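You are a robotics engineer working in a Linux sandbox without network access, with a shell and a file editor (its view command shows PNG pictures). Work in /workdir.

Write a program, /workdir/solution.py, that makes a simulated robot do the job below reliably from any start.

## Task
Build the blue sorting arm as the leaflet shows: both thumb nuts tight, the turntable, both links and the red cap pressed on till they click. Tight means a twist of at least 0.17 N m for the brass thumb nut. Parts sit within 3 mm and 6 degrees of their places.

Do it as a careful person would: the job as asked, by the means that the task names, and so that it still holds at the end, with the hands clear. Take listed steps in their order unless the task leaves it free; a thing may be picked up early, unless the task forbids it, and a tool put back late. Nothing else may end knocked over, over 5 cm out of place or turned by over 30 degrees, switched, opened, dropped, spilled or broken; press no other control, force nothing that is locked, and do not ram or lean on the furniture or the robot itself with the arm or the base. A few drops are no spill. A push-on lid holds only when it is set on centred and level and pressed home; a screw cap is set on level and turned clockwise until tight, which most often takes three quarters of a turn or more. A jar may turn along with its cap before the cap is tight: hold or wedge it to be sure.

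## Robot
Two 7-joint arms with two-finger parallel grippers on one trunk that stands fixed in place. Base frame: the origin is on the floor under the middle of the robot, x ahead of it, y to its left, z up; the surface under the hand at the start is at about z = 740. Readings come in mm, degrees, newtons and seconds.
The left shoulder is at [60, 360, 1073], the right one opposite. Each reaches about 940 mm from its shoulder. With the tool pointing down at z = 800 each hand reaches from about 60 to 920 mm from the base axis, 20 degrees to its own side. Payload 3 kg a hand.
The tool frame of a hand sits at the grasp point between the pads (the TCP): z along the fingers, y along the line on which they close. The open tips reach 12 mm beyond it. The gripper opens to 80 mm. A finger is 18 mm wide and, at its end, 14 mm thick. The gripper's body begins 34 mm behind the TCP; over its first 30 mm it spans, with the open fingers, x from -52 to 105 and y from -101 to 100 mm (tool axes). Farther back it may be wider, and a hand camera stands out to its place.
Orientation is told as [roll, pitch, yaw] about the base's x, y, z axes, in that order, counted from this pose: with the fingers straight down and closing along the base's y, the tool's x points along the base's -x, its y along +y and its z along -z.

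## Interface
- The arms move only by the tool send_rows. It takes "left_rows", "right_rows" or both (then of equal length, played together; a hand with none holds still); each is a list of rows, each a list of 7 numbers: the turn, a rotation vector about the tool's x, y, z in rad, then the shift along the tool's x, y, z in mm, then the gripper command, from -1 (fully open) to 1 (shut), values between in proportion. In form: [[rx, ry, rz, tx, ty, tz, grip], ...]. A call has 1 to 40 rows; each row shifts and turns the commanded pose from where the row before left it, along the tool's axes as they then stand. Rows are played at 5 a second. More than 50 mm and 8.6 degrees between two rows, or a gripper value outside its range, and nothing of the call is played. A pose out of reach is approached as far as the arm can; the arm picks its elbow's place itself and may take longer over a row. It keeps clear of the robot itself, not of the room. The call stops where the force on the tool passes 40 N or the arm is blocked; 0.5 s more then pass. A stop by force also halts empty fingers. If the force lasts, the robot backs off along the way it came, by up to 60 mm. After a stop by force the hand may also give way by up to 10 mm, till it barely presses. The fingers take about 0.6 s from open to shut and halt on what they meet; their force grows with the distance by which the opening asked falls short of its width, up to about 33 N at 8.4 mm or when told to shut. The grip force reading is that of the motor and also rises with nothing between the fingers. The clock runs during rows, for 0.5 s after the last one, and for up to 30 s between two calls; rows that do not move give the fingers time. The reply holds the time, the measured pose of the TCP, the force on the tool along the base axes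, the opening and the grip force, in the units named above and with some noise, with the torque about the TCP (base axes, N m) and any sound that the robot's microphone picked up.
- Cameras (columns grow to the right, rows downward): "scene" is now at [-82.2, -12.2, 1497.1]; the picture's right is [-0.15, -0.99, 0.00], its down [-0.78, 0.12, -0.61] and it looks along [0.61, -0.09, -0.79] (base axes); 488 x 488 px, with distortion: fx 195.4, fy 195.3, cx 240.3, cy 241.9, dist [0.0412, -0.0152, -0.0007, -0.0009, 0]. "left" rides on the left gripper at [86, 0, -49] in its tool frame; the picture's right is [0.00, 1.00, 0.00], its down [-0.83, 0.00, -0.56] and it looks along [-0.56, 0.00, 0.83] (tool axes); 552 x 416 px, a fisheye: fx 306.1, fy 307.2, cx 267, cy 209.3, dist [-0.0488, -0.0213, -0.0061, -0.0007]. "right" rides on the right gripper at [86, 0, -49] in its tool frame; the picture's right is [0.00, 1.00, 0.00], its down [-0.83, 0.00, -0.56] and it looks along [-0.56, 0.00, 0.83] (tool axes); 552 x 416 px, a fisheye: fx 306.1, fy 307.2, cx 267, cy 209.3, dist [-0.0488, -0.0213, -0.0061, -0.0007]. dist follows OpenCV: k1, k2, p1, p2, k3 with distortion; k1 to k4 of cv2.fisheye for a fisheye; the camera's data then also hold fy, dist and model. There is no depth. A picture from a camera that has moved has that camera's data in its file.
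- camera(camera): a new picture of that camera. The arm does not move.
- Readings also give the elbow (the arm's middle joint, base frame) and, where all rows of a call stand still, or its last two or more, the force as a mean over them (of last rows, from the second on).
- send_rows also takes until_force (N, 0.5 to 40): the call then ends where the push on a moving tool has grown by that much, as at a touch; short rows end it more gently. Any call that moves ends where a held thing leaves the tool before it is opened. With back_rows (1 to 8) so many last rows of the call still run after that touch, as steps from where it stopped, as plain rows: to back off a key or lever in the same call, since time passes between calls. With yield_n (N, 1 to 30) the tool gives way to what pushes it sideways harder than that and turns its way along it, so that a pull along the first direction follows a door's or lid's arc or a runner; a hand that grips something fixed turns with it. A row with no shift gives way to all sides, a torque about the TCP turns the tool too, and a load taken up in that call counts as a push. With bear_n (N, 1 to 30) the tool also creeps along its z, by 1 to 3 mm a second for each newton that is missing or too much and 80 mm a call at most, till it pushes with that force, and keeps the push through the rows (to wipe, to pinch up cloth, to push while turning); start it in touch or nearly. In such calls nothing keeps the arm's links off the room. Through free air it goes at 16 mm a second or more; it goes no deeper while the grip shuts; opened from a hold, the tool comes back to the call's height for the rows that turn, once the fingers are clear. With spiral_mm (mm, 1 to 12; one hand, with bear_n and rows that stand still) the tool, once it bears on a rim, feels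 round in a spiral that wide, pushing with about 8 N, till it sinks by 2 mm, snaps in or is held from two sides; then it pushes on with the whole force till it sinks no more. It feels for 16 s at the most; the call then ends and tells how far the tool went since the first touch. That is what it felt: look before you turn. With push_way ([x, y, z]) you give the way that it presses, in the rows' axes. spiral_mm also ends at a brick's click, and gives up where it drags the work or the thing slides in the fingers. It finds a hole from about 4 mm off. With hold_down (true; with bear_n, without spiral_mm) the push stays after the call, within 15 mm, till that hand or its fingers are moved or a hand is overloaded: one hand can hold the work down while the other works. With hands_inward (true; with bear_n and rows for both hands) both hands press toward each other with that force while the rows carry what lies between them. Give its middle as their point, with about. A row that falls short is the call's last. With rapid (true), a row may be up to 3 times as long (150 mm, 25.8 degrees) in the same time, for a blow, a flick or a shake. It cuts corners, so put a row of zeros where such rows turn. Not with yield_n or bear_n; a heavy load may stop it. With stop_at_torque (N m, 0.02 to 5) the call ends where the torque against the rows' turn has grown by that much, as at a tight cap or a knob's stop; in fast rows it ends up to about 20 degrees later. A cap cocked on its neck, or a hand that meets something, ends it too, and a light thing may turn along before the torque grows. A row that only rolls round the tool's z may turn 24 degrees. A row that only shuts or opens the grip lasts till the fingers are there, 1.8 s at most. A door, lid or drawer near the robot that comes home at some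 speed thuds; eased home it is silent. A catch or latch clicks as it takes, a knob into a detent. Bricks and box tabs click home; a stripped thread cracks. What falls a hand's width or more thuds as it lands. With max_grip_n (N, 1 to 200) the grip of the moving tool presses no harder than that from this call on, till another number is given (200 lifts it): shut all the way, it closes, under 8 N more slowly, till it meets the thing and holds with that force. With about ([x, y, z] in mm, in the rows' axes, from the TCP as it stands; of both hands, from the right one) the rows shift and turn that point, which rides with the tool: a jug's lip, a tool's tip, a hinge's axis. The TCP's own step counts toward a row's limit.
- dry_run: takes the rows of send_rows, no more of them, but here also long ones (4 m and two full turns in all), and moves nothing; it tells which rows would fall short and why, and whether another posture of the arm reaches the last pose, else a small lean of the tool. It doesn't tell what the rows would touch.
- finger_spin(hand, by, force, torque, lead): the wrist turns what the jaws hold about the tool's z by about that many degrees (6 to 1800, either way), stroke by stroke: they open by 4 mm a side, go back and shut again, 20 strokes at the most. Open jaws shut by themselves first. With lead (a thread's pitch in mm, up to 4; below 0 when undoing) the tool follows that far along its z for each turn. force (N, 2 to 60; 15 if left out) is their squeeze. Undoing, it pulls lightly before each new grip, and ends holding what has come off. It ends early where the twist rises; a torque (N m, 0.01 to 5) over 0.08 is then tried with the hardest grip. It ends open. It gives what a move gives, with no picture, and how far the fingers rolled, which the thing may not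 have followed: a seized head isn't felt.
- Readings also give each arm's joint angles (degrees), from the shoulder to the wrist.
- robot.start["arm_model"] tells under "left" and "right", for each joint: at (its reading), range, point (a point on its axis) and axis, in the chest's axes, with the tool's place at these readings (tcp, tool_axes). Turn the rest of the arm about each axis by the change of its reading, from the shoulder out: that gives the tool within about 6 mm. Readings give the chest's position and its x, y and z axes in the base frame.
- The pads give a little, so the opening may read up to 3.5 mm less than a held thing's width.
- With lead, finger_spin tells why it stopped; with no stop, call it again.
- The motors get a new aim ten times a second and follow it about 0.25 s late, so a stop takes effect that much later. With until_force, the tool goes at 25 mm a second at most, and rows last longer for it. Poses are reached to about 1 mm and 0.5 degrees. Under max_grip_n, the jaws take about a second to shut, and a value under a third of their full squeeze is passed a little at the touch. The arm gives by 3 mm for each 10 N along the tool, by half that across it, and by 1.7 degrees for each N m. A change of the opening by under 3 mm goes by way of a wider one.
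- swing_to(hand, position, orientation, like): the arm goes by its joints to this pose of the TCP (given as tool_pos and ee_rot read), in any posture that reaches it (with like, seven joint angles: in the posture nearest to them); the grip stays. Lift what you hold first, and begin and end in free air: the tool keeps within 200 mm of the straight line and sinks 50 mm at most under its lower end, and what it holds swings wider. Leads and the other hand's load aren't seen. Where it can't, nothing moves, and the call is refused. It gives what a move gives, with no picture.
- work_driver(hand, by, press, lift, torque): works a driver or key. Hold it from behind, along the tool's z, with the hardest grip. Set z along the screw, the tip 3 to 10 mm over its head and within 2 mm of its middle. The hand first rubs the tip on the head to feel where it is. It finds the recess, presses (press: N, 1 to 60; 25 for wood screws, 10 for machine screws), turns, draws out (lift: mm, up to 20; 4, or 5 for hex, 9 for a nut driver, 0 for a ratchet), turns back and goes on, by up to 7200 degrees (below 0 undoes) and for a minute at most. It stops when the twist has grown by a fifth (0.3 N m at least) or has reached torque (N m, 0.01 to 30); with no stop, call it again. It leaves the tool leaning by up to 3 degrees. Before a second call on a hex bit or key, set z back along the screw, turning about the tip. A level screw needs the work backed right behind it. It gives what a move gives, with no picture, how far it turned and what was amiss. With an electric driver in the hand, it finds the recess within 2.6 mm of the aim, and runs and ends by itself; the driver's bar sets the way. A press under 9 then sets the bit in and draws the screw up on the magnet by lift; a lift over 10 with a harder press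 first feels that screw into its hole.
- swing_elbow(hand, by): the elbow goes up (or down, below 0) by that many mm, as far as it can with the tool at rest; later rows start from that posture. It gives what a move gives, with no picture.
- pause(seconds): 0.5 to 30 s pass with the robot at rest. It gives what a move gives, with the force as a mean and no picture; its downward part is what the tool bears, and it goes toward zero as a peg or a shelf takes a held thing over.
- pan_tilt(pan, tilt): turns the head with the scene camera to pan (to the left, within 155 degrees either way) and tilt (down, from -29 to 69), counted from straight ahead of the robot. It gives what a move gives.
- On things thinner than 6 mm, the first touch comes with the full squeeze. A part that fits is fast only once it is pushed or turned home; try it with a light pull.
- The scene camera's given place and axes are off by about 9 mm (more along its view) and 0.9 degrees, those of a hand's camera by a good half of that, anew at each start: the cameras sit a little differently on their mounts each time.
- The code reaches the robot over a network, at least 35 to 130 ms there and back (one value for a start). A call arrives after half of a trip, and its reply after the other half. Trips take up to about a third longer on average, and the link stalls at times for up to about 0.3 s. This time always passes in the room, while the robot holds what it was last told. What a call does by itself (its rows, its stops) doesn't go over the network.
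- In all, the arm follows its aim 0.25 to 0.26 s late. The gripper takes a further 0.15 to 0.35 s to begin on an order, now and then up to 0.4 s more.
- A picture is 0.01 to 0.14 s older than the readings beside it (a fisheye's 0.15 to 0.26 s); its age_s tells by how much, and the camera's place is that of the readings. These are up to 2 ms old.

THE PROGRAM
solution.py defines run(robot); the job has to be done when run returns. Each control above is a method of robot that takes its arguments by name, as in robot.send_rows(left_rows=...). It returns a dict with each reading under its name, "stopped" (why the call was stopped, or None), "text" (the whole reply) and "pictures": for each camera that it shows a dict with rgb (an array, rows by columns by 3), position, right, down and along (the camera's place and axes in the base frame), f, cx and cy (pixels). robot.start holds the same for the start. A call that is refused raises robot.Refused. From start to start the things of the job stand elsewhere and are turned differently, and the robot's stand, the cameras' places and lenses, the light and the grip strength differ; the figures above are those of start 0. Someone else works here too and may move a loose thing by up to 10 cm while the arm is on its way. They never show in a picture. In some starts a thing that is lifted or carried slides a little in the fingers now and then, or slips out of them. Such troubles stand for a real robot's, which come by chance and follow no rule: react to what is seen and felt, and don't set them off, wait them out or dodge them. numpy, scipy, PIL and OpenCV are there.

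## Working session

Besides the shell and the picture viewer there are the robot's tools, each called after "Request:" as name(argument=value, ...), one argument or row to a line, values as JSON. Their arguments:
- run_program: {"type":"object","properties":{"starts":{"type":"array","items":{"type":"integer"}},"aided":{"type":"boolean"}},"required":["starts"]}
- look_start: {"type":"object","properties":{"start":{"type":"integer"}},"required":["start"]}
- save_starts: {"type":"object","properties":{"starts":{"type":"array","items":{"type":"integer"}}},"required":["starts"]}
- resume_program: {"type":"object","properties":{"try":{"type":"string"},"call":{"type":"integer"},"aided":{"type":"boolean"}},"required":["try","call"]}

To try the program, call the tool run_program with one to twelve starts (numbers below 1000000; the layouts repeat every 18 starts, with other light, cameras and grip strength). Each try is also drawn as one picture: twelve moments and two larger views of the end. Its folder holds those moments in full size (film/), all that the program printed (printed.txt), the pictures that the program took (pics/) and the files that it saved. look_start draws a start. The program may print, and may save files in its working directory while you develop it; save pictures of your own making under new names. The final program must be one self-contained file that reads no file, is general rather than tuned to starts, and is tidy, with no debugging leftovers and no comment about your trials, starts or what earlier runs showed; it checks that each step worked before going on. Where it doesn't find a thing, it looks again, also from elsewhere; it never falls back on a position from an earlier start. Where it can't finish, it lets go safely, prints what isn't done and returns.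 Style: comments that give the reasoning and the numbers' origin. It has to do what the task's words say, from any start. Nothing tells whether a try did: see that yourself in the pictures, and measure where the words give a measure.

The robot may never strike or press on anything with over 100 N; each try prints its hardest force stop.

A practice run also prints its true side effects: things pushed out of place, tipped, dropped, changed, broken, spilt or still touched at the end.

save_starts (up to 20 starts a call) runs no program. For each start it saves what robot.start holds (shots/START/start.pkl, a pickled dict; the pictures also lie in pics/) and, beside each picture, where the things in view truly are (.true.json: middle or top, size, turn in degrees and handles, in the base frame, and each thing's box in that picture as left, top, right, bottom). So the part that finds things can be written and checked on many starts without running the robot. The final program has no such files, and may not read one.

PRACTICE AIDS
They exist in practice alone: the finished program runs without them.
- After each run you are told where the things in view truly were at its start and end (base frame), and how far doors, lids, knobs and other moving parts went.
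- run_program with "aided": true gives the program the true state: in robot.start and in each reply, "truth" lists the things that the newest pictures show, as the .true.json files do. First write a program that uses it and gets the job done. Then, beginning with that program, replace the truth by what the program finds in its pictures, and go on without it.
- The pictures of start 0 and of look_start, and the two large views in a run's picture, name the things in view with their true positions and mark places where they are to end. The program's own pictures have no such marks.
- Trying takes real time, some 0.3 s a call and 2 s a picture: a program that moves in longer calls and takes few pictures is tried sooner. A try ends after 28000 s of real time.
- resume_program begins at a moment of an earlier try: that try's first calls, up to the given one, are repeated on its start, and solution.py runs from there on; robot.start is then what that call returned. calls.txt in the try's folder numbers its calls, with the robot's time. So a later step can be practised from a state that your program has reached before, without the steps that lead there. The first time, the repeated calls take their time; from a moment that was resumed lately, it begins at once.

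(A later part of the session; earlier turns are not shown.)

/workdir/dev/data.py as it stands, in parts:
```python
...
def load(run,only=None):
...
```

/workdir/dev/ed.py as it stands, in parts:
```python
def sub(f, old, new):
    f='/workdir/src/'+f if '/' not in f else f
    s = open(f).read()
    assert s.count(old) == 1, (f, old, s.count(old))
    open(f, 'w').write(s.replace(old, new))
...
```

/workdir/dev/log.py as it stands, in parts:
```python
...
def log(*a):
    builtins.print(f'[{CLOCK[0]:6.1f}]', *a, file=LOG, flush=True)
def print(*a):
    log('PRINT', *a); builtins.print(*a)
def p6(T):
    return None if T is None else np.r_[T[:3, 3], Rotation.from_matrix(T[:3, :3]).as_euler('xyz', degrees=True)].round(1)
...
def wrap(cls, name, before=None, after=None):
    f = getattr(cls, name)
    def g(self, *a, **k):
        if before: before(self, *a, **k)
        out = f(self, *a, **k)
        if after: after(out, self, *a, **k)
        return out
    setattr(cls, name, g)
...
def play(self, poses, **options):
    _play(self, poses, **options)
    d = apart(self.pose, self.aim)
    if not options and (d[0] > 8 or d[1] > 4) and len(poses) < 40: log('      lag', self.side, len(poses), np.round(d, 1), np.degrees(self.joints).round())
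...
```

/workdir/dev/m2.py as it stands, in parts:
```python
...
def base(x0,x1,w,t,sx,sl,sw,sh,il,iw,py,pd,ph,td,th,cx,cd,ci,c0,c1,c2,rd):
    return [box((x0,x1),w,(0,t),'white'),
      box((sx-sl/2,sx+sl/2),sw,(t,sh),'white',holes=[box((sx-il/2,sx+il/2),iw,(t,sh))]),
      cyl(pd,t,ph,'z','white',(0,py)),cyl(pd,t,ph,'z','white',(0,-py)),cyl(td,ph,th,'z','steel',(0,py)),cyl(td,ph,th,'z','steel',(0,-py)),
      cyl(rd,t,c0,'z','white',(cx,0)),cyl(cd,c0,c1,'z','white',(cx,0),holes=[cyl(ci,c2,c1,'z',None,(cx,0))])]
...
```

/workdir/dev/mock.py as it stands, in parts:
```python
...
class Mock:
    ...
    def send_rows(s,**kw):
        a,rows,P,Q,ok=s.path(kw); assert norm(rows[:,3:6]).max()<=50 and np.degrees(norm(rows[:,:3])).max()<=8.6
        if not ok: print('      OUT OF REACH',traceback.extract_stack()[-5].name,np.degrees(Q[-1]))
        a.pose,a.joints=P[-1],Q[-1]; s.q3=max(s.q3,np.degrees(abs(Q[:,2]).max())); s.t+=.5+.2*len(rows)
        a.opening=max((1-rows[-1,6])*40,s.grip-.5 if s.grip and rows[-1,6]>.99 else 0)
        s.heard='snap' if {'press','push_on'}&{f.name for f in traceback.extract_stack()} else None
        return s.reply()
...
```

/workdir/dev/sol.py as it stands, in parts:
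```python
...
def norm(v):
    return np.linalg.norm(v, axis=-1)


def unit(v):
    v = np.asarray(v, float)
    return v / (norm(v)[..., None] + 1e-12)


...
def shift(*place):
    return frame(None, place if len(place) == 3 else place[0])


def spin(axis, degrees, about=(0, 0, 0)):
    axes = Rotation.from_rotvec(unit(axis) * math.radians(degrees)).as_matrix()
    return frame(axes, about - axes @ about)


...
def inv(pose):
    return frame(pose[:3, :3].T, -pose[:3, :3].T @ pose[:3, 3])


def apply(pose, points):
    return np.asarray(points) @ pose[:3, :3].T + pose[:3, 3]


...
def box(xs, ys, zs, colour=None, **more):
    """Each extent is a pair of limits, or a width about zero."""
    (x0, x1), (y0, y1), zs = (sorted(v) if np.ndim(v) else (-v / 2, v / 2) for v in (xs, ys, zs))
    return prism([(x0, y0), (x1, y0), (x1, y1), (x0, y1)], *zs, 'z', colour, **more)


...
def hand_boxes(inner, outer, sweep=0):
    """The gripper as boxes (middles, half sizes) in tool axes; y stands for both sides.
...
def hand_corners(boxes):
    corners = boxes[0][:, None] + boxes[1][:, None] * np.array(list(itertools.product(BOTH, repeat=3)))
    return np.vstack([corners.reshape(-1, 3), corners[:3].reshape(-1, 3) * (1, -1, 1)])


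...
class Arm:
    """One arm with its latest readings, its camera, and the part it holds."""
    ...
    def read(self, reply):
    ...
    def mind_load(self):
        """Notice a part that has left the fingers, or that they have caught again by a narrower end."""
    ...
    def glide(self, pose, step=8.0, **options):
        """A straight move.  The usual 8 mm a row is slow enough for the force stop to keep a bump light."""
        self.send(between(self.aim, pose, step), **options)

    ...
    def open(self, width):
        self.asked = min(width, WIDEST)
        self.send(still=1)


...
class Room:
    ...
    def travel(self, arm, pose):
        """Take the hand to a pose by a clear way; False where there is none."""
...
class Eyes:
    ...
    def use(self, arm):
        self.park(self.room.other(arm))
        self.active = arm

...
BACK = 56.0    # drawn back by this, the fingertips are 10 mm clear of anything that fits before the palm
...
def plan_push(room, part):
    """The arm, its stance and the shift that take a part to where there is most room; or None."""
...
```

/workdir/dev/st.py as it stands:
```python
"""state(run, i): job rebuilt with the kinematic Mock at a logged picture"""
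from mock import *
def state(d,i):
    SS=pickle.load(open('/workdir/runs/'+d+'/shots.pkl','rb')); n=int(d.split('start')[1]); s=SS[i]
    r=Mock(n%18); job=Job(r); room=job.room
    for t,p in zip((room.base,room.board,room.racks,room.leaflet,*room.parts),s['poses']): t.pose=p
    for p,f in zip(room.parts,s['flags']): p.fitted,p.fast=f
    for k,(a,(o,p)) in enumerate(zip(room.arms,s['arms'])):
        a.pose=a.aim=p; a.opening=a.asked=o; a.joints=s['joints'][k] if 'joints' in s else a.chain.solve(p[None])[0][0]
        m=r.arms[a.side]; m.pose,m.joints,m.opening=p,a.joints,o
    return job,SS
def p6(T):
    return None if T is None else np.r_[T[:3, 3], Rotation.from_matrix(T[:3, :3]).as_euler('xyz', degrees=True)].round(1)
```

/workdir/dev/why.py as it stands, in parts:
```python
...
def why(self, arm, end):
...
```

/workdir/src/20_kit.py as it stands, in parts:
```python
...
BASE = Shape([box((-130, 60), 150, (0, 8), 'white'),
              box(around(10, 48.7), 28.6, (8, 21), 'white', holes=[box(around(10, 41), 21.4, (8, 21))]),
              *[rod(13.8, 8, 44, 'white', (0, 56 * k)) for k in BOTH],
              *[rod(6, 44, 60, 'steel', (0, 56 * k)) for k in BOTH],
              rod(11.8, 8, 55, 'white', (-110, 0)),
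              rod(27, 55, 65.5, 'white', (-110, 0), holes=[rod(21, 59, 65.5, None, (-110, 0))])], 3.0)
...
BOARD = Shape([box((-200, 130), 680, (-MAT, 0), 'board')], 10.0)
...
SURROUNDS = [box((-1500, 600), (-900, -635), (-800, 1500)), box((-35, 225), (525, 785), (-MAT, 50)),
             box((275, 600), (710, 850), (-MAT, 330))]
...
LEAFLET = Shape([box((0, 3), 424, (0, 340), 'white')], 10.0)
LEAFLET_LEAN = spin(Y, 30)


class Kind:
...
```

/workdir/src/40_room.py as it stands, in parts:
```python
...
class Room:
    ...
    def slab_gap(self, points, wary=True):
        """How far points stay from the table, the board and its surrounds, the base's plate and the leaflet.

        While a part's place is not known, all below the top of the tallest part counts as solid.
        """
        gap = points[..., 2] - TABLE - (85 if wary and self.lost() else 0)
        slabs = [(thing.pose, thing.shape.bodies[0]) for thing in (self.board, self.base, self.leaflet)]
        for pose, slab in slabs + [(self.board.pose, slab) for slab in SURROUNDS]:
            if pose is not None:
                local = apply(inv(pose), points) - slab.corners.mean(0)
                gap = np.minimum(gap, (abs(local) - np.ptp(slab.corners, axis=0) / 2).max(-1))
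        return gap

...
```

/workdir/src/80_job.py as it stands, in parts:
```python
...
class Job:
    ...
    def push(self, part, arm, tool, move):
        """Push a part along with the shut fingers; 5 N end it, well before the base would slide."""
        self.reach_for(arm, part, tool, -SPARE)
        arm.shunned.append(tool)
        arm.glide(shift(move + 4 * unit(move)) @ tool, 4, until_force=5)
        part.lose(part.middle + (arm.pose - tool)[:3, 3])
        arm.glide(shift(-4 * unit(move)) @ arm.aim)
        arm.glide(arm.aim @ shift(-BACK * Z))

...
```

Request:
run_program(
  starts=[1,5,25,16,21,28],
  aided=true,
)

```text
start 1: the program ran to its end; ended at 652 s after 358 calls; force stops 0; side effects: none; picture: runs/035_start1/film.png
truly, at the start (base frame, mm): large servo middle [436.0, -96.0, 773.0], turned -95.0 degrees; white clamp plate middle [465.0, 140.0, 759.0], turned -90.0 degrees; blue side plate middle [680.0, 205.0, 778.0], turned -90.0 degrees; small servo middle [600.0, 198.0, 763.0], turned -180.0 degrees; blue side plate middle [680.0, 150.0, 778.0], turned -90.0 degrees; small servo middle [600.0, 117.0, 763.0], turned 0.0 degrees; blue bridge middle [431.0, -347.0, 757.0], turned -101.0 degrees; round electromagnet middle [399.0, -251.0, 772.0], turned 156.0 degrees; wooden magnet head middle [535.0, -386.0, 764.0], turned 70.0 degrees; blue forearm middle [651.0, -330.0, 786.0], turned -90.0 degrees; brass thumb nut middle [583.0, 30.0, 756.0], turned 5.0 degrees; brass thumb nut middle [469.0, 16.0, 756.0], turned 94.0 degrees; blue turntable middle [470.0, -240.0, 759.0], turned -90.0 degrees; blue forked link middle [695.0, 90.0, 791.0], turned -180.0 degrees; blue forked link middle [695.0, 40.0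, 791.0], turned 0.0 degrees; red end cap middle [542.0, 21.0, 756.0], turned -162.0 degrees
truly, at the end (base frame, mm): large servo middle [436.0, -89.0, 773.0], turned -80.0 degrees; white clamp plate middle [465.0, 140.0, 759.0], turned -90.0 degrees; blue side plate middle [680.0, 205.0, 778.0], turned -90.0 degrees; small servo middle [587.0, 206.0, 763.0], turned 175.0 degrees; blue side plate middle [680.0, 150.0, 778.0], turned -90.0 degrees; small servo middle [600.0, 117.0, 763.0], turned 0.0 degrees; blue bridge middle [432.0, -353.0, 757.0], turned -100.0 degrees; round electromagnet middle [392.0, -237.0, 772.0], turned 157.0 degrees; wooden magnet head middle [535.0, -385.0, 764.0], turned 71.0 degrees; blue forearm middle [651.0, -330.0, 786.0], turned -90.0 degrees; brass thumb nut middle [554.0, 54.0, 756.0], turned 38.0 degrees; brass thumb nut middle [469.0, 16.0, 756.0], turned 94.0 degrees; blue turntable middle [518.0, -240.0, 759.0], turned -90.0 degrees; blue forked link middle [695.0, 90.0, 791.0], turned -180.0 degrees; blue forked link middle [695.0, 40.0, 791.0], turned 0.0 degrees; red end cap middle [539.0, 27.0, 756.0], turned -159.0 degrees

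start 5: the program ran to its end; ended at 575 s after 304 calls; force stops 0; side effects: none; picture: runs/035_start5/film.png
truly, at the start (base frame, mm): large servo middle [432.0, 178.0, 750.0], turned -4.0 degrees; white clamp plate middle [515.0, 290.0, 759.0], turned -90.0 degrees; blue side plate middle [730.0, 355.0, 778.0], turned -90.0 degrees; small servo middle [650.0, 348.0, 763.0], turned -180.0 degrees; blue side plate middle [730.0, 300.0, 778.0], turned -90.0 degrees; small servo middle [650.0, 268.0, 763.0], turned 0.0 degrees; blue bridge middle [472.0, -218.0, 757.0], turned 132.0 degrees; round electromagnet middle [607.0, -278.0, 780.0], turned -2.0 degrees; wooden magnet head middle [576.0, -198.0, 764.0], turned 134.0 degrees; blue forearm middle [701.0, -180.0, 786.0], turned -90.0 degrees; brass thumb nut middle [671.0, 183.0, 756.0], turned -160.0 degrees; brass thumb nut middle [733.0, 411.0, 747.0], turned 114.0 degrees; blue turntable middle [520.0, -90.0, 759.0], turned -90.0 degrees; blue forked link middle [745.0, 240.0, 791.0], turned -180.0 degrees; blue forked link middle [745.0, 190.0, 791.0], turned 0.0 degrees; red end cap middle [572.0, -249.0, 756.0], turned -68.0 degrees
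truly, at the end (base frame, mm): large servo middle [423.0, 149.0, 750.0], turned -5.0 degrees; white clamp plate middle [515.0, 290.0, 759.0], turned -90.0 degrees; blue side plate middle [730.0, 355.0, 778.0], turned -90.0 degrees; small servo middle [596.0, 382.0, 763.0], turned 176.0 degrees; blue side plate middle [730.0, 300.0, 778.0], turned -90.0 degrees; small servo middle [650.0, 268.0, 763.0], turned 0.0 degrees; blue bridge middle [510.0, -180.0, 757.0], turned 134.0 degrees; round electromagnet middle [588.0, -273.0, 780.0], turned -5.0 degrees; wooden magnet head middle [589.0, -175.0, 764.0], turned 168.0 degrees; blue forearm middle [701.0, -180.0, 786.0], turned -90.0 degrees; brass thumb nut middle [656.0, 191.0, 756.0], turned -153.0 degrees; brass thumb nut middle [733.0, 411.0, 747.0], turned 114.0 degrees; blue turntable middle [575.0, -90.0, 759.0], turned -90.0 degrees; blue forked link middle [745.0, 240.0, 791.0], turned -180.0 degrees; blue forked link middle [745.0, 190.0, 791.0], turned 0.0 degrees; red end cap middle [516.0, -294.0, 748.0], turned -178.0 degrees

start 25: the program ran to its end; ended at 531 s after 307 calls; force stops 0; side effects: none; picture: runs/035_start25/film.png
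truly, at the start (base frame, mm): large servo middle [454.0, 436.0, 750.0], turned 32.0 degrees; white clamp plate middle [365.0, 290.0, 759.0], turned -90.0 degrees; blue side plate middle [580.0, 355.0, 778.0], turned -90.0 degrees; small servo middle [500.0, 348.0, 763.0], turned 180.0 degrees; blue side plate middle [580.0, 300.0, 778.0], turned -90.0 degrees; small servo middle [500.0, 267.0, 763.0], turned 0.0 degrees; blue bridge middle [394.0, -258.0, 757.0], turned -96.0 degrees; round electromagnet middle [646.0, -110.0, 780.0], turned 135.0 degrees; wooden magnet head middle [326.0, 165.0, 764.0], turned -76.0 degrees; blue forearm middle [551.0, -180.0, 786.0], turned -90.0 degrees; brass thumb nut middle [309.0, 315.0, 749.0], turned -6.0 degrees; brass thumb nut middle [307.0, 101.0, 752.0], turned -88.0 degrees; blue turntable middle [324.0, -164.0, 759.0], turned -175.0 degrees; blue forked link middle [595.0, 240.0, 791.0], turned 180.0 degrees; blue forked link middle [595.0, 190.0, 791.0], turned 0.0 degrees; red end cap middle [307.0, -246.0, 747.0], turned 61.0 degrees
truly, at the end (base frame, mm): large servo middle [403.0, 455.0, 750.0], turned 89.0 degrees; white clamp plate middle [365.0, 290.0, 759.0], turned -90.0 degrees; blue side plate middle [580.0, 355.0, 778.0], turned -90.0 degrees; small servo middle [459.0, 370.0, 763.0], turned 175.0 degrees; blue side plate middle [580.0, 300.0, 778.0], turned -90.0 degrees; small servo middle [500.0, 267.0, 763.0], turned 0.0 degrees; blue bridge middle [398.0, -258.0, 757.0], turned -95.0 degrees; round electromagnet middle [646.0, -110.0, 780.0], turned 135.0 degrees; wooden magnet head middle [347.0, 170.0, 764.0], turned -75.0 degrees; blue forearm middle [551.0, -180.0, 786.0], turned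 -90.0 degrees; brass thumb nut middle [293.0, 421.0, 747.0], turned -5.0 degrees; brass thumb nut middle [307.0, 101.0, 752.0], turned -88.0 degrees; blue turntable middle [345.0, -160.0, 759.0], turned -168.0 degrees; blue forked link middle [595.0, 240.0, 791.0], turned -180.0 degrees; blue forked link middle [595.0, 190.0, 791.0], turned 0.0 degrees; red end cap middle [308.0, -318.0, 747.0], turned 67.0 degrees
electromagnet: the right hand has no clear way there

start 16: the program ran to its end; ended at 585 s after 317 calls; force stops 0; side effects: none; picture: runs/035_start16/film.png
truly, at the start (base frame, mm): large servo middle [433.0, 391.0, 764.0], turned 27.0 degrees; white clamp plate middle [415.0, 240.0, 759.0], turned -90.0 degrees; blue side plate middle [630.0, 305.0, 778.0], turned -90.0 degrees; small servo middle [550.0, 298.0, 763.0], turned -180.0 degrees; blue side plate middle [630.0, 250.0, 778.0], turned -90.0 degrees; small servo middle [550.0, 217.0, 763.0], turned 0.0 degrees; blue bridge middle [469.0, -334.0, 757.0], turned -9.0 degrees; round electromagnet middle [355.0, 16.0, 772.0], turned -112.0 degrees; wooden magnet head middle [574.0, -136.0, 764.0], turned 96.0 degrees; blue forearm middle [601.0, -230.0, 786.0], turned -90.0 degrees; brass thumb nut middle [556.0, 353.0, 751.0], turned 163.0 degrees; brass thumb nut middle [487.0, 163.0, 756.0], turned 26.0 degrees; blue turntable middle [376.0, -137.0, 759.0], turned -93.0 degrees; blue forked link middle [645.0, 190.0, 791.0], turned -180.0 degrees; blue forked link middle [645.0, 140.0, 791.0], turned 0.0 degrees; red end cap middle [357.0, 142.0, 748.0], turned -85.0 degrees
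truly, at the end (base frame, mm): large servo middle [483.0, 421.0, 764.0], turned 30.0 degrees; white clamp plate middle [415.0, 240.0, 759.0], turned -90.0 degrees; blue side plate middle [630.0, 305.0, 778.0], turned -90.0 degrees; small servo middle [540.0, 297.0, 763.0], turned -180.0 degrees; blue side plate middle [630.0, 250.0, 778.0], turned -90.0 degrees; small servo middle [550.0, 217.0, 763.0], turned 0.0 degrees; blue bridge middle [518.0, -318.0, 757.0], turned 13.0 degrees; round electromagnet middle [335.0, 41.0, 772.0], turned -105.0 degrees; wooden magnet head middle [566.0, -138.0, 764.0], turned 98.0 degrees; blue forearm middle [601.0, -230.0, 786.0], turned -90.0 degrees; brass thumb nut middle [556.0, 353.0, 751.0], turned 164.0 degrees; brass thumb nut middle [499.0, 212.0, 756.0], turned 7.0 degrees; blue turntable middle [407.0, -132.0, 759.0], turned -48.0 degrees; blue forked link middle [645.0, 190.0, 791.0], turned -180.0 degrees; blue forked link middle [645.0, 140.0, 791.0], turned 0.0 degrees; red end cap middle [352.0, 165.0, 748.0], turned -85.0 degrees

start 21: the program ran to its end; ended at 617 s after 322 calls; force stops 0; side effects: none; picture: runs/035_start21/film.png
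truly, at the start (base frame, mm): large servo middle [559.0, -119.0, 773.0], turned 139.0 degrees; white clamp plate middle [415.0, 240.0, 759.0], turned -90.0 degrees; blue side plate middle [630.0, 305.0, 778.0], turned -90.0 degrees; small servo middle [550.0, 298.0, 763.0], turned -180.0 degrees; blue side plate middle [630.0, 250.0, 778.0], turned -90.0 degrees; small servo middle [550.0, 217.0, 763.0], turned 0.0 degrees; blue bridge middle [406.0, -244.0, 757.0], turned -179.0 degrees; round electromagnet middle [332.0, -293.0, 772.0], turned -52.0 degrees; wooden magnet head middle [333.0, 107.0, 753.0], turned -1.0 degrees; blue forearm middle [601.0, -230.0, 786.0], turned -90.0 degrees; brass thumb nut middle [410.0, 8.0, 756.0], turned 164.0 degrees; brass thumb nut middle [547.0, 157.0, 756.0], turned 172.0 degrees; blue turntable middle [419.0, -157.0, 759.0], turned 91.0 degrees; blue forked link middle [645.0, 190.0, 791.0], turned -180.0 degrees; blue forked link middle [645.0, 140.0, 791.0], turned 0.0 degrees; red end cap middle [339.0, -37.0, 747.0], turned -168.0 degrees
truly, at the end (base frame, mm): large servo middle [500.0, -149.0, 773.0], turned 134.0 degrees; white clamp plate middle [415.0, 240.0, 759.0], turned -90.0 degrees; blue side plate middle [630.0, 305.0, 778.0], turned -90.0 degrees; small servo middle [544.0, 302.0, 763.0], turned 176.0 degrees; blue side plate middle [630.0, 250.0, 778.0], turned -90.0 degrees; small servo middle [550.0, 217.0, 763.0], turned 0.0 degrees; blue bridge middle [412.0, -252.0, 757.0], turned -177.0 degrees; round electromagnet middle [360.0, -324.0, 772.0], turned -44.0 degrees; wooden magnet head middle [332.0, 53.0, 753.0], turned 0.0 degrees; blue forearm middle [601.0, -230.0, 786.0], turned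 -90.0 degrees; brass thumb nut middle [410.0, 8.0, 756.0], turned 164.0 degrees; brass thumb nut middle [504.0, 190.0, 756.0], turned 157.0 degrees; blue turntable middle [380.0, -107.0, 759.0], turned 104.0 degrees; blue forked link middle [645.0, 190.0, 791.0], turned -180.0 degrees; blue forked link middle [645.0, 140.0, 791.0], turned 0.0 degrees; red end cap middle [339.0, -18.0, 747.0], turned -171.0 degrees

start 28: the program ran to its end; ended at 546 s after 303 calls; force stops 0; side effects: none; picture: runs/035_start28/film.png
truly, at the start (base frame, mm): large servo middle [667.0, -113.0, 773.0], turned 42.0 degrees; white clamp plate middle [515.0, 240.0, 759.0], turned -90.0 degrees; blue side plate middle [730.0, 305.0, 778.0], turned -90.0 degrees; small servo middle [650.0, 298.0, 763.0], turned -180.0 degrees; blue side plate middle [730.0, 250.0, 778.0], turned -90.0 degrees; small servo middle [650.0, 218.0, 763.0], turned 0.0 degrees; blue bridge middle [503.0, -260.0, 757.0], turned 28.0 degrees; round electromagnet middle [459.0, -339.0, 772.0], turned -81.0 degrees; wooden magnet head middle [452.0, -166.0, 759.0], turned -126.0 degrees; blue forearm middle [701.0, -230.0, 786.0], turned -90.0 degrees; brass thumb nut middle [461.0, 160.0, 749.0], turned 145.0 degrees; brass thumb nut middle [574.0, 412.0, 747.0], turned -28.0 degrees; blue turntable middle [520.0, -140.0, 759.0], turned -90.0 degrees; blue forked link middle [745.0, 190.0, 791.0], turned -180.0 degrees; blue forked link middle [745.0, 140.0, 791.0], turned 0.0 degrees; red end cap middle [823.0, -173.0, 747.0], turned 60.0 degrees
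truly, at the end (base frame, mm): large servo middle [617.0, -147.0, 773.0], turned 42.0 degrees; white clamp plate middle [515.0, 240.0, 759.0], turned -90.0 degrees; blue side plate middle [730.0, 305.0, 778.0], turned -90.0 degrees; small servo middle [643.0, 302.0, 763.0], turned 176.0 degrees; blue side plate middle [730.0, 250.0, 778.0], turned -90.0 degrees; small servo middle [650.0, 218.0, 763.0], turned 0.0 degrees; blue bridge middle [506.0, -262.0, 757.0], turned 29.0 degrees; round electromagnet middle [491.0, -372.0, 772.0], turned -58.0 degrees; wooden magnet head middle [453.0, -196.0, 755.0], turned -79.0 degrees; blue forearm middle [701.0, -230.0, 786.0], turned -90.0 degrees; brass thumb nut middle [453.0, 167.0, 747.0], turned 153.0 degrees; brass thumb nut middle [574.0, 412.0, 747.0], turned -28.0 degrees; blue turntable middle [495.0, -101.0, 759.0], turned -74.0 degrees; blue forked link middle [745.0, 190.0, 791.0], turned -180.0 degrees; blue forked link middle [745.0, 140.0, 791.0], turned 0.0 degrees
red cap: the right hand has no clear way there
```

```bash
cd /workdir; for d in runs/035_*; do echo $d; grep -E "DRAG|#[0-9]+ |PRINT" $d/log.txt | cut -c1-190 | sed 's/  */ /g'; done
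```

```text
runs/035_start1
[ 91.4] DRAG large servo steep 0 right tilt 20 move [ 0. 72. 0.] tool [ 436.7 -123.3 765.6]
[ 121.1] #67 {'until_force': 5} [ 436.1 -112.3 765.5] F [-0.1 0.1 0.1] o 0.2 stopped in row 5 (right hand): touch 
[ 170.6] DRAGGED large servo (array([ 0. , 6.2, -0. ]), np.float64(0.017018401690379447))
[ 178.4] DRAG left thumb nut steep 0 left tilt 0 move [-28. 48.5 0. ] tool [598.3 3.6 761.5]
[ 208.1] #104 {'until_force': 5} [574.6 45.8 761.2] F [-0.3 -0.6 -0.5] o 0.1 stopped in row 14 (left hand): touch 
[ 234.9] DRAGGED left thumb nut (array([-28.3, 23.4, -0. ]), np.float64(0.0037805716949908925))
[ 252.1] DRAG turntable steep 0 right tilt 20 move [56. 0. 0.] tool [ 430.9 -239.8 763.9]
[ 275.5] #142 {'until_force': 5} [ 482.4 -238.2 764.7] F [-0.3 0.5 0.5] o 0.2 stopped in row 15 (right hand): touch 
[ 336.4] DRAGGED turntable (array([48.1, 0.3, 0. ]), np.float64(0.00332942243697659))
[ 349.9] DRAG left small servo steep 0 left tilt 0 move [-55.4 32. 0. ] tool [621.9 181.6 776.7]
[ 370.3] #187 {'until_force': 5} [607.6 189.9 776.4] F [-0.2 -0.6 -1.1] o 0.1 stopped in row 6 (left hand): touch 
[ 406.5] DRAGGED left small servo (array([-13.1, 7.3, -0.7]), np.float64(0.0034401972936144148))
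[ 418.4] DRAG bridge steep 0 right tilt 0 move [ -0. -56. 0.] tool [ 438.8 -292. 761.5]
[ 439.9] #227 {'until_force': 4} [ 439.3 -293.3 761.3] F [-0.1 0.6 0.4] o 0.2 stopped in row 4 (right hand): touch 
[ 441.3] #228 {'until_force': 5} [ 439.6 -301.1 761.4] F [-0.4 -0.6 -0.7] o 0.2 stopped in row 4 (right hand): touch 
[ 464.1] DRAGGED bridge (array([ 0.6, -6.4, 0. ]), np.float64(0.0033705121554278754))
[ 470.5] DRAG electromagnet steep 0 right tilt 20 move [-12. 20.8 0. ] tool [ 412.5 -274.1 770.4]
[ 516.0] DRAGGED electromagnet (array([-6.9, 13.4, 0. ]), np.float64(0.0024772567126994057))
[ 523.2] DRAG wooden head steep 0 right tilt 0 move [ 0. 56. 0.] tool [ 534.9 -415.5 761.5]
[ 542.0] #293 {'until_force': 5} [ 534.7 -414.4 761.4] F [0.7 0.5 0.1] o 0.2 stopped in row 2 (right hand): touch 
[ 570.5] DRAGGED wooden head (array([ 0.2, 1.2, -0. ]), np.float64(0.004629896327902974))
[ 579.9] DRAG red cap steep 0 left tilt 0 move [-28. 48.5 0. ] tool [545.6 -0.9 761.5]
[ 608.5] #334 {'until_force': 5} [541.9 5.8 761.3] F [-3.1 1.7 2.8] o 0.1 stopped in row 4 (left hand): touch 
[ 645.7] DRAGGED red cap (array([-2.6, 6.1, 0.6]), np.float64(0.7636728226273044))
runs/035_start16
[ 93.2] DRAG large servo steep 3 left tilt 0 move [48.5 28. 0. ] tool [413.8 379.1 759.4]
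[ 145.0] DRAGGED large servo (array([49.2, 29.7, 0.2]), np.float64(0.004558066898662861))
[ 152.7] DRAG left thumb nut steep 4 left tilt 0 move [ 0. 56. 0.] tool [487.6 134. 762.3]
[ 201.7] DRAGGED left thumb nut (array([11.6, 49.7, -0.4]), np.float64(0.0009209467590953424))
[ 215.7] DRAG turntable steep 0 right tilt 20 move [56. 0. 0.] tool [ 329.9 -163.1 770.9]
[ 260.1] DRAGGED turntable (array([30.6, 4.8, -0. ]), np.float64(0.029018155044543952))
[ 272.9] DRAG left small servo steep 0 left tilt 0 move [-56. 0. 0.] tool [574.3 294.2 769. ]
[ 292.4] #165 {'until_force': 5} [564.3 293.2 768.8] F [-0.2 -0.7 0.3] o 0.0 stopped in row 4 (left hand): touch 
[ 325.7] DRAGGED left small servo (array([-10. , -0.6, -0.1]), np.float64(0.0014363259152814151))
[ 335.4] DRAG bridge steep 0 right tilt 20 move [56. 0. 0.] tool [ 413.1 -350.9 766. ]
[ 377.6] DRAGGED bridge (array([49.5, 16.4, -0. ]), np.float64(0.013817221322086333))
[ 386.0] DRAG electromagnet steep 0 left tilt 20 move [-20. 34.6 0. ] tool [376.7 -3.2 772.1]
[ 440.8] DRAGGED electromagnet (array([-21.1, 25.8, 0. ]), np.float64(0.002332591477551123))
[ 456.4] DRAG wooden head steep 0 right tilt 20 move [-83.1 -48. 0. ] tool [ 607.9 -125.3 780.6]
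[ 476.1] #263 {'until_force': 5} [ 595.5 -131.7 780.4] F [ 0.3 -0.3 0.8] o 0.0 stopped in row 5 (right hand): touch 
[ 521.5] DRAGGED wooden head (array([-7.5, -2.6, 0.3]), np.float64(0.7786662951740587))
[ 535.6] DRAG red cap steep 87 left tilt 28 move [-16. 27.7 0. ] tool [372.5 117.3 767.6]
[ 576.9] DRAGGED red cap (array([-4.7, 21.9, -1.1]), np.float64(87.05333347063716))
runs/035_start21
[ 104.3] DRAG large servo steep 1 right tilt 20 move [-55.4 -32. 0. ] tool [593.6 -99.1 777.5]
[ 178.4] DRAGGED large servo (array([-59.1, -29.8, 1.1]), np.float64(0.010229003706699763))
[ 191.9] DRAG left thumb nut steep 0 left tilt 0 move [-48.5 28. 0. ] tool [574.8 141.5 762. ]
[ 236.9] DRAGGED left thumb nut (array([-42.6, 33.2, 0.8]), np.float64(2.170189596090939))
[ 247.3] DRAG turntable steep 0 right tilt 20 move [-32. 55.4 0. ] tool [ 458.1 -207.1 766.3]
[ 298.8] DRAGGED turntable (array([-38.7, 49.8, -0.9]), np.float64(0.02315150259836615))
[ 311.9] DRAG left small servo steep 1 left tilt 0 move [-55.4 32. 0. ] tool [572.1 281.4 776.6]
[ 329.4] #165 {'until_force': 5} [565.1 285.4 776.8] F [-0.3 -0.6 -0.6] o 0.1 stopped in row 4 (left hand): touch 
[ 366.7] DRAGGED left small servo (array([-5.8, 3.4, 1. ]), np.float64(0.3313769389060096))
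[ 383.8] DRAG bridge steep 0 right tilt 28 move [ 55.4 -32. 0. ] tool [ 376.2 -231.9 774.2]
[ 402.6] #199 {'until_force': 5} [ 389.5 -240.2 773.7] F [ 0.7 1.1 -0.6] o 0.0 stopped in row 6 (right hand): touch 
[ 424.1] DRAGGED bridge (array([ 5.5, -7.9, 1. ]), np.float64(0.5029026193082291))
[ 431.3] DRAG electromagnet steep 1 right tilt 20 move [ 48. -83.1 0. ] tool [ 310.1 -274.2 773.1]
[ 454.7] #228 {'until_force': 5} [ 338.4 -324.3 772.8] F [-1.8 0.1 1.7] o 0.0 stopped in row 17 (right hand): touch 
[ 487.3] DRAGGED electromagnet (array([ 29.6, -31.2, -1.2]), np.float64(0.0014397479432858593))
[ 497.8] DRAG wooden head steep 90 left tilt 0 move [ -0. -56. 0.] tool [332.8 136.6 753.5]
[ 555.6] DRAGGED wooden head (array([ -1.5, -54.9, 0. ]), np.float64(89.997911968411))
[ 561.8] DRAG red cap steep 0 right tilt 0 move [ 0. 40. 0.] tool [338.4 -56.8 753.5]
[ 586.7] #303 {'until_force': 5} [338.5 -36.5 752.6] F [ 0.9 -0.5 0.3] o 0.0 stopped in row 7 (right hand): touch 
[ 611.8] DRAGGED red cap (array([ 0.1, 18.4, -0.7]), np.float64(1.1804671767292017))
runs/035_start25
[ 102.9] DRAG large servo steep 91 left tilt 0 move [-48.5 28. 0. ] tool [486.4 411.6 767.1]
[ 157.0] DRAGGED large servo (array([-50.9, 19.3, 1.1]), np.float64(91.85336323161143))
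[ 164.0] DRAG left thumb nut steep 22 left tilt 35 move [ 0. 112. 0.] tool [308.1 285.1 762.1]
[ 219.3] DRAGGED left thumb nut (array([-15.9, 106.4, -1.7]), np.float64(2.171124304743591))
[ 230.6] DRAG turntable steep 0 right tilt 20 move [56. 0. 0.] tool [ 266.7 -166.3 770.9]
[ 252.5] #142 {'until_force': 5} [ 292.9 -166.3 771.1] F [ 0. -0.4 0.9] o 0.0 stopped in row 9 (right hand): touch 
[ 274.1] DRAGGED turntable (array([21.5, 4.2, -0. ]), np.float64(0.001483840175644187))
[ 289.3] DRAG left small servo steep 1 left tilt 0 move [-55.4 32. 0. ] tool [522. 331.3 776.7]
[ 309.0] #173 {'until_force': 5} [480.1 355.7 777.2] F [0.2 0.5 0. ] o 0.0 stopped in row 14 (left hand): touch 
[ 336.6] DRAGGED left small servo (array([-40.4, 21.9, -0.5]), np.float64(0.001562486482539066))
[ 345.5] DRAG bridge steep 0 right tilt 20 move [56. 0. 0.] tool [ 353.4 -258.8 764.8]
[ 367.2] #207 {'until_force': 5} [ 362.5 -258.3 765.1] F [-0.5 0.1 0.3] o 0.0 stopped in row 4 (right hand): touch 
[ 389.4] DRAGGED bridge (array([ 4.5, -0.3, -0.6]), np.float64(0.2294175053388793))
[ 396.3] DRAG electromagnet steep 0 right tilt 20 move [ 0. 96. 0.] tool [ 650.3 -138.1 778.4]
[ 414.4] PRINT electromagnet: the right hand has no clear way there
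[ 419.4] DRAG wooden head steep 1 left tilt 20 move [27.7 16. 0. ] tool [292.3 156.1 781. ]
[ 469.8] DRAGGED wooden head (array([20.9, 5.1, -0.7]), np.float64(0.0039340253564055586))
[ 483.6] DRAG red cap steep 0 right tilt 20 move [ -0. -72. 0.] tool [ 298.7 -221.9 755.9]
[ 523.3] DRAGGED red cap (array([ 1.6, -72. , -0. ]), np.float64(5.267828316091709))
runs/035_start28
[ 88.7] DRAG large servo steep 0 right tilt 20 move [-62.4 -36. 0. ] tool [695.1 -92.1 778.8]
[ 166.3] DRAGGED large servo (array([-51. , -34.6, 0. ]), np.float64(0.01044610723954364))
[ 178.3] DRAG left thumb nut steep 21 left tilt 0 move [-24. 41.6 0. ] tool [474.7 135.5 766.7]
[ 232.8] DRAGGED left thumb nut (array([-6.7, 6.6, -1.2]), np.float64(0.7057069481935394))
[ 246.8] DRAG turntable steep 0 right tilt 0 move [-28. 48.5 0. ] tool [ 551.9 -195. 768.5]
[ 299.7] DRAGGED turntable (array([-25.3, 39.3, -0. ]), np.float64(0.00415601392768444))
[ 312.4] DRAG left small servo steep 0 left tilt 0 move [-55.4 32. 0. ] tool [671.9 281.7 777.1]
[ 328.6] #169 {'until_force': 5} [663.6 285.5 777.9] F [0.3 0. 0.2] o 0.0 stopped in row 4 (left hand): touch 
[ 359.3] DRAGGED left small servo (array([-6.5, 3.3, -0.7]), np.float64(0.0025897026411670276))
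[ 369.2] DRAG bridge steep 0 right tilt 28 move [56. 0. 0.] tool [ 466.6 -250.4 774.7]
[ 387.8] #203 {'until_force': 5} [ 488.7 -250.2 774.8] F [ 0.7 -0.9 -0.9] o 0.0 stopped in row 8 (right hand): touch 
[ 411.6] DRAGGED bridge (array([ 3. , -1.8, -0. ]), np.float64(0.005353863753405909))
[ 418.5] DRAG electromagnet steep 0 right tilt 20 move [ 28. -48.5 0. ] tool [ 437.7 -319.7 772.1]
[ 465.7] DRAGGED electromagnet (array([ 32. , -33.3, 0. ]), np.float64(0.002543485694601495))
[ 474.8] DRAG wooden head steep 26 right tilt 20 move [-28. -48.5 0. ] tool [ 450.9 -133.9 771.8]
[ 513.5] DRAGGED wooden head (array([ 2.1, -29.2, -4.1]), np.float64(0.0074865605479741216))
[ 524.7] DRAG red cap steep 178 right tilt 0 move [ 0. 16. 0.] tool [ 830.9 -200.8 761. ]
[ 537.7] PRINT red cap: the right hand has no clear way there
runs/035_start5
[ 88.9] DRAG large servo steep 90 left tilt 20 move [-16. -27.7 0. ] tool [448.4 213.9 757.6]
[ 139.7] DRAGGED large servo (array([-10.1, -28.4, 0.5]), np.float64(92.97163338169669))
[ 147.6] DRAG left thumb nut steep 0 left tilt 28 move [-55.4 32. 0. ] tool [696.3 169.9 774.7]
[ 164.3] #92 {'until_force': 5} [680.4 178.7 774.6] F [-1. 0.2 0.2] o 0.0 stopped in row 6 (left hand): touch 
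[ 201.7] DRAGGED left thumb nut (array([-14.3, 7.1, -0. ]), np.float64(0.0008927088437049363))
[ 208.5] DRAG turntable steep 0 right tilt 20 move [56. 0. 0.] tool [480.8 -89. 764.4]
[ 288.7] DRAGGED turntable (array([55.1, -1.5, -0. ]), np.float64(0.010739110127976332))
[ 301.9] DRAG left small servo steep 1 left tilt 0 move [-55.4 32. 0. ] tool [672.4 331.6 776.3]
[ 348.8] DRAGGED left small servo (array([-53.6, 34. , 0.1]), np.float64(0.0028391668478608993))
[ 359.1] DRAG bridge steep 1 right tilt 20 move [32. 55.4 0. ] tool [ 458. -243.6 771.2]
[ 409.4] DRAGGED bridge (array([38.5, 38.3, -0.8]), np.float64(0.012130647336937798))
[ 415.6] DRAG electromagnet steep 0 right tilt 20 move [-64. 0. 0.] tool [ 639.5 -275.8 780.4]
[ 436.8] #218 {'until_force': 5} [ 599.8 -275.9 783.2] F [0.7 0.4 2.6] o 0.0 stopped in row 13 (right hand): touch 
[ 463.6] DRAGGED electromagnet (array([-19.2, 4.5, -1.5]), np.float64(0.005891866511401587))
[ 469.5] DRAG wooden head steep 0 right tilt 0 move [16. 27.7 0. ] tool [ 558.9 -228.1 777.1]
[ 519.5] DRAGGED wooden head (array([12.8, 22.8, 0.1]), np.float64(0.5051435039347497))
[ 525.9] DRAG red cap steep 0 right tilt 0 move [-90.1 -52. 0. ] tool [ 590.2 -228.8 769.1]
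[ 571.2] DRAGGED red cap (array([-56.1, -44.2, -7.7]), np.float64(90.00081098752717))
```

```bash
cd /workdir; grep -B3 "no clear way" runs/035_start25/log.txt runs/035_start28/log.txt | cut -c1-200; cd dev; export OMP_NUM_THREADS=1 OPENBLAS_NUM_THREADS=1; cat > w2.py <<'E'
from why import *
for d,name in (('035_start25','electromagnet'),('035_start28','red cap')):
    SS=pickle.load(open('/workdir/runs/'+d+'/shots.pkl','rb'))
    import re
    i=int(re.findall(r'measure v(\d+) '+name,open('/workdir/runs/'+d+'/log.txt').read())[-1])
    job,SS=state(d,i); room=job.room
    p=[p for p in room.parts if p.name==name][0]
    arm,tool,move=plan_push(room,p); print(arm.side,p6(tool),move,np.degrees(arm.joints))
    job.eyes.use(arm); arm.asked=0
    why(room,arm,tool@shift(-BACK*Z))
E
python3 w2.py
```

```text
runs/035_start25/log.txt-[ 396.3]   measure v56 electromagnet True 0.67 [ 646.6 -110.1  748.     0.     0.   137.3] err [ 0.6 -0.1 -0.7] tilt 0/0 yaw 137/225
runs/035_start25/log.txt-[ 396.3] DRAG electromagnet steep 0 right tilt 20 move [ 0. 96.  0.] tool [ 650.3 -138.1  778.4]
runs/035_start25/log.txt-[ 396.3]   PUSH electromagnet right tilt 20 tool [ 650.3 -138.1  778.4] move [ 0. 96.  0.]
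runs/035_start25/log.txt:[ 414.4] PRINT electromagnet: the right hand has no clear way there
--
runs/035_start28/log.txt-[ 524.7]   measure v70 red cap True 0.71 [ 822.7 -173.1  754.   180.     2.1 -135.2] err [-0.1  0.1  0.7] tilt 178/180 yaw -135/150
runs/035_start28/log.txt-[ 524.7] DRAG red cap steep 178 right tilt 0 move [ 0. 16.  0.] tool [ 830.9 -200.8  761. ]
runs/035_start28/log.txt-[ 524.7]   PUSH red cap right tilt 0 tool [ 830.9 -200.8  761. ] move [ 0. 16.  0.]
runs/035_start28/log.txt:[ 537.7] PRINT red cap: the right hand has no clear way there
right [ 675.  -99.  779. -180.  -50.  -75.] [-64.   0.   0.] [   4.   33.   25.  110.  -21.   41. -158.]
posture [[ 40.  55.  -2.  76. -44.  78. -46.]] [40.]
False 852.0 spare 0 q3 25 dev 8 gap short 1 [664. -58. 815.] link 68 swing gap -1
False 852.0 spare 0 q3 25 dev 6 gap short 1 [664. -58. 815.] link 68 swing gap 17
False 882.0 spare 0 q3 27 dev 3 gap short 1 [664. -58. 815.] link 68 swing gap 32
False 922.0 spare 0 q3 28 dev 0 gap short 1 [664. -58. 815.] link 68 swing gap 52
False 972.0 spare 0 q3 30 dev 4 gap short 1 [664. -58. 815.] link 68 swing gap 77
False 1042.0 spare 0 q3 31 dev 9 gap short 1 [664. -58. 815.] link 68 swing gap 99
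True 852.0 spare 0 q3 25 dev 1 gap short 1 [664. -58. 815.] link 68 swing gap -1
True 852.0 spare 0 q3 25 dev 1 gap short 1 [664. -58. 815.] link 68 swing gap 15
True 882.0 spare 0 q3 27 dev 1 gap short 1 [664. -58. 815.] link 68 swing gap 30
True 922.0 spare 0 q3 28 dev 1 gap short 1 [664. -58. 815.] link 68 swing gap 49
True 972.0 spare 0 q3 30 dev 1 gap short 1 [664. -58. 815.] link 68 swing gap 74
True 1042.0 spare 0 q3 31 dev 1 gap short 1 [664. -58. 815.] link 68 swing gap 99
right [ 831. -201.  760.  180.    0.   15.] [ 0. 16.  0.] [ 29.  59. -18.  68.  19.  56. -72.]
posture [[  10.   65.    2.   53.   -2.   62. -183.]] [17.]
False 813.0 spare 0 q3 18 dev 2 gap short -11 [ 820. -185.  815.] link 55 swing gap -4
False 816.0 spare 0 q3 18 dev 2 gap short -11 [ 820. -185.  816.] link 56 swing gap -4
False 846.0 spare 0 q3 19 dev 3 gap short -11 [ 826. -193.  846.] link 67 swing gap -1
False 886.0 spare 0 q3 19 dev 4 gap short -11 [ 831. -201.  856.] link 67 swing gap 13
False 936.0 spare 0 q3 20 dev 5 gap short -9 [ 831. -201.  860.] link 69 swing gap 28
False 1006.0 spare 0 q3 21 dev 6 gap short -10 [ 831. -201.  858.] link 68 swing gap 49
True 813.0 spare 0 q3 18 dev 1 gap short -10 [ 810. -168.  808.] link 54 swing gap -1
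True 816.0 spare 0 q3 18 dev 1 gap short -11 [ 810. -168.  810.] link 56 swing gap -1
True 846.0 spare 0 q3 19 dev 1 gap short -12 [ 822. -185.  842.] link 67 swing gap -1
True 886.0 spare 0 q3 19 dev 1 gap short -11 [ 831. -201.  856.] link 67 swing gap 13
True 936.0 spare 0 q3 20 dev 1 gap short -9 [ 831. -201.  860.] link 69 swing gap 28
True 1006.0 spare 0 q3 21 dev 1 gap short -10 [ 831. -201.  858.] link 68 swing gap 49
```

```bash
cd /workdir/dev; export OMP_NUM_THREADS=1 OPENBLAS_NUM_THREADS=1; cat > w2.py <<'E'
from why import *
for d,name in (('035_start25','electromagnet'),('035_start28','red cap')):
    SS=pickle.load(open('/workdir/runs/'+d+'/shots.pkl','rb'))
    import re
    i=int(re.findall(r'measure v(\d+) '+name,open('/workdir/runs/'+d+'/log.txt').read())[-1])
    job,SS=state(d,i); room=job.room
    p=[p for p in room.parts if p.name==name][0]
    if i+1<len(SS): p.pose=SS[i+1]['poses'][4+room.parts.index(p)]
    arm,tool,move=plan_push(room,p); print(arm.side,p6(tool),move,np.degrees(arm.joints))
    job.eyes.use(arm); arm.asked=0
    print(apply(inv(room.leaflet.pose)@tool,hand_corners(hand_boxes(0,0)))[:,0].max())
    if name[0]=='e': why(room,arm,tool@shift(-BACK*Z)); print(room.travel(arm,tool@shift(-BACK*Z)))
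E
python3 w2.py; sed -n '/396.3/,/419.4/p' ../runs/035_start25/log.txt | cut -c1-250
```

```text
right [ 650. -138.  778.  180.   20.   -0.] [ 0. 96.  0.] [   4.   33.   25.  110.  -21.   41. -158.]
42.80367423644056
posture [[  18.   46.    1.   84.    6.   70. -165.]] [44.]
False 852.0 spare 0 q3 25 dev 21 gap short -8 [ 651. -114.  838.] link 55 swing gap -1
False 852.0 spare 0 q3 25 dev 21 gap short -10 [ 653. -117.  852.] link 59 swing gap -1
False 882.0 spare 0 q3 27 dev 21 gap short -10 [ 663. -130.  882.] link 58 swing gap -1
False 922.0 spare 0 q3 28 dev 21 gap short -10 [ 669. -138.  891.] link 53 swing gap 12
False 972.0 spare 0 q3 30 dev 21 gap short -11 [ 669. -138.  896.] link 56 swing gap 32
False 1042.0 spare 0 q3 31 dev 22 gap short -11 [ 669. -138.  894.] link 55 swing gap 62
True 852.0 spare 0 q3 25 dev 0 gap short -8 [ 648. -113.  832.] link 62 swing gap -1
True 852.0 spare 0 q3 25 dev 0 gap short -10 [ 650. -117.  841.] link 63 swing gap -1
True 882.0 spare 0 q3 27 dev 0 gap short -11 [ 663. -132.  876.] link 57 swing gap -1
True 922.0 spare 0 q3 28 dev 0 gap short -10 [ 669. -138.  891.] link 53 swing gap 12
True 972.0 spare 0 q3 30 dev 0 gap short -11 [ 669. -138.  896.] link 56 swing gap 32
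True 1042.0 spare 0 q3 31 dev 0 gap short -11 [ 669. -138.  894.] link 55 swing gap 62
False
right [ 831. -201.  760.  180.    0.   15.] [ 0. 16.  0.] [ 29.  59. -18.  68.  19.  56. -72.]
49.477075058704756
[ 396.3]   measure v56 electromagnet True 0.67 [ 646.6 -110.1  748.     0.     0.   137.3] err [ 0.6 -0.1 -0.7] tilt 0/0 yaw 137/225
[ 396.3] DRAG electromagnet steep 0 right tilt 20 move [ 0. 96.  0.] tool [ 650.3 -138.1  778.4]
[ 396.3]   PUSH electromagnet right tilt 20 tool [ 650.3 -138.1  778.4] move [ 0. 96.  0.]
[ 414.4] PRINT electromagnet: the right hand has no clear way there
[ 419.4]   measure v58 wooden head True 0.77 [ 325.8  165.3  749.2   -0.4    0.7 -165.5] err [-0.4  0.2  0.2] tilt 1/0 yaw -165/14
```

```bash
cd /workdir/dev; python3 - <<'E'
from ed import *
sub('20_kit.py','''LEAFLET_LEAN = spin(Y, 30)
''','''LEAFLET_LEAN = spin(Y, 30)
BEHIND_LEAFLET = box((0, 300), 424, (0, 340))   # counts as solid, or a hand would seem free to reach through
''')
sub('40_room.py','''        slabs = [(thing.pose, thing.shape.bodies[0]) for thing in (self.board, self.base, self.leaflet)]
        for pose, slab in slabs + [(self.board.pose, slab) for slab in SURROUNDS]:
''','''        slabs = [(self.base.pose, BASE.bodies[0]), (self.leaflet.pose, BEHIND_LEAFLET)]
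        for pose, slab in slabs + [(self.board.pose, slab) for slab in BOARD.bodies + SURROUNDS]:
''')
sub('80_job.py','''5 N end it, well before the base would slide."""''','''4 N end it, well before the base would slide."""''')
sub('80_job.py','''        arm.glide(shift(move + 4 * unit(move)) @ tool, 4, until_force=5)
''','''        for _ in range(8):   # a mere bump against the part ends the call too, but leaves no force
            arm.glide(shift(move + 4 * unit(move)) @ tool, 4, until_force=6)
            if not arm.stopped or norm(arm.force) > 4:
                break
''')
E
cat > x5.py <<'E'
# practice: let parts go in mid-carry, to exercise the recovery
RNG = np.random.default_rng(int.from_bytes(os.urandom(4), 'big'))
ARMED = [False]; TRIED = set()
def arm_drop(s, a, berths, thorough):
    ARMED[0] = a.part.name not in TRIED and RNG.random() < 0.3
    TRIED.add(a.part.name)
wrap(Job, 'bring', arm_drop)
_send = Arm.send
def send(self, poses=(), still=2, **options):
    if ARMED[0] and self.part and not options and len(poses) > 3:
        ARMED[0] = False
        k = int(RNG.integers(1, min(len(poses), 36) + 1))
        way = ([*poses] + [poses[-1]] * 3)[:k + 3]
        rows = self.rows(way); key = self.side + '_rows'
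        for row in rows[key][k - 1:]: row[6] = 1 - 2 * min(self.opening + 8, 80) / 80
        log('  DROP', self.part.name, 'row', k, 'of', len(poses), 'at', apply(way[k] @ self.hold, self.part.shape.middle))
        self.read(self.robot.send_rows(**rows)); self.aim = way[-1]
        self.play([self.aim] * 4); self.stopped = 'held thing left'; self.aim = self.pose
        return self.mind_load()
    return _send(self, poses, still, **options)
Arm.send = send
E
cd ..; ./build.sh dev/log.py dev/x5.py; cd dev; export OMP_NUM_THREADS=1 OPENBLAS_NUM_THREADS=1; (python3 mock.py 0 2 4 6 8 10 12 14 16 > /tmp/m0.txt 2>&1 &) ; python3 mock.py 1 3 5 7 9 11 13 15 17 > /tmp/m1.txt 2>&1; sleep 20; cat /tmp/m0.txt /tmp/m1.txt
```

```text
layout 0 left [] t 739 calls 460 pics 118 swings 7 q3 48 cpu 39
layout 2 left [] t 698 calls 450 pics 118 swings 6 q3 45 cpu 36
layout 4 left [] t 728 calls 452 pics 118 swings 7 q3 44 cpu 33
layout 6 left [] t 700 calls 440 pics 118 swings 2 q3 48 cpu 30
layout 8 left [] t 680 calls 448 pics 118 swings 8 q3 43 cpu 28
    red cap it is not to be seen
    red cap it is not to be seen
    red cap it is not to be seen
    red cap it is not to be seen
    red cap it is not to be seen
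    red cap it is not to be seen
    red cap it is not to be seen
    red cap it is not to be seen
    red cap it is not to be seen
    red cap it is not to be seen
    red cap it is not to be seen
layout 10 left ['red cap'] t 969 calls 627 pics 190 swings 4 q3 42 cpu 53
layout 12 left [] t 742 calls 468 pics 118 swings 8 q3 38 cpu 39
layout 14 left [] t 698 calls 447 pics 118 swings 6 q3 48 cpu 47
layout 16 left [] t 756 calls 479 pics 122 swings 11 q3 48 cpu 60
layout 1 left [] t 758 calls 468 pics 118 swings 8 q3 44 cpu 42
layout 3 left [] t 721 calls 458 pics 118 swings 7 q3 47 cpu 37
layout 5 left [] t 700 calls 451 pics 122 swings 2 q3 48 cpu 43
layout 7 left [] t 760 calls 482 pics 126 swings 4 q3 44 cpu 69
layout 9 left [] t 732 calls 461 pics 118 swings 8 q3 43 cpu 45
layout 11 left [] t 760 calls 467 pics 118 swings 8 q3 40 cpu 35
layout 13 left [] t 703 calls 451 pics 118 swings 7 q3 48 cpu 46
layout 15 left [] t 683 calls 448 pics 118 swings 9 q3 48 cpu 48
layout 17 left [] t 695 calls 460 pics 118 swings 10 q3 48 cpu 38
```

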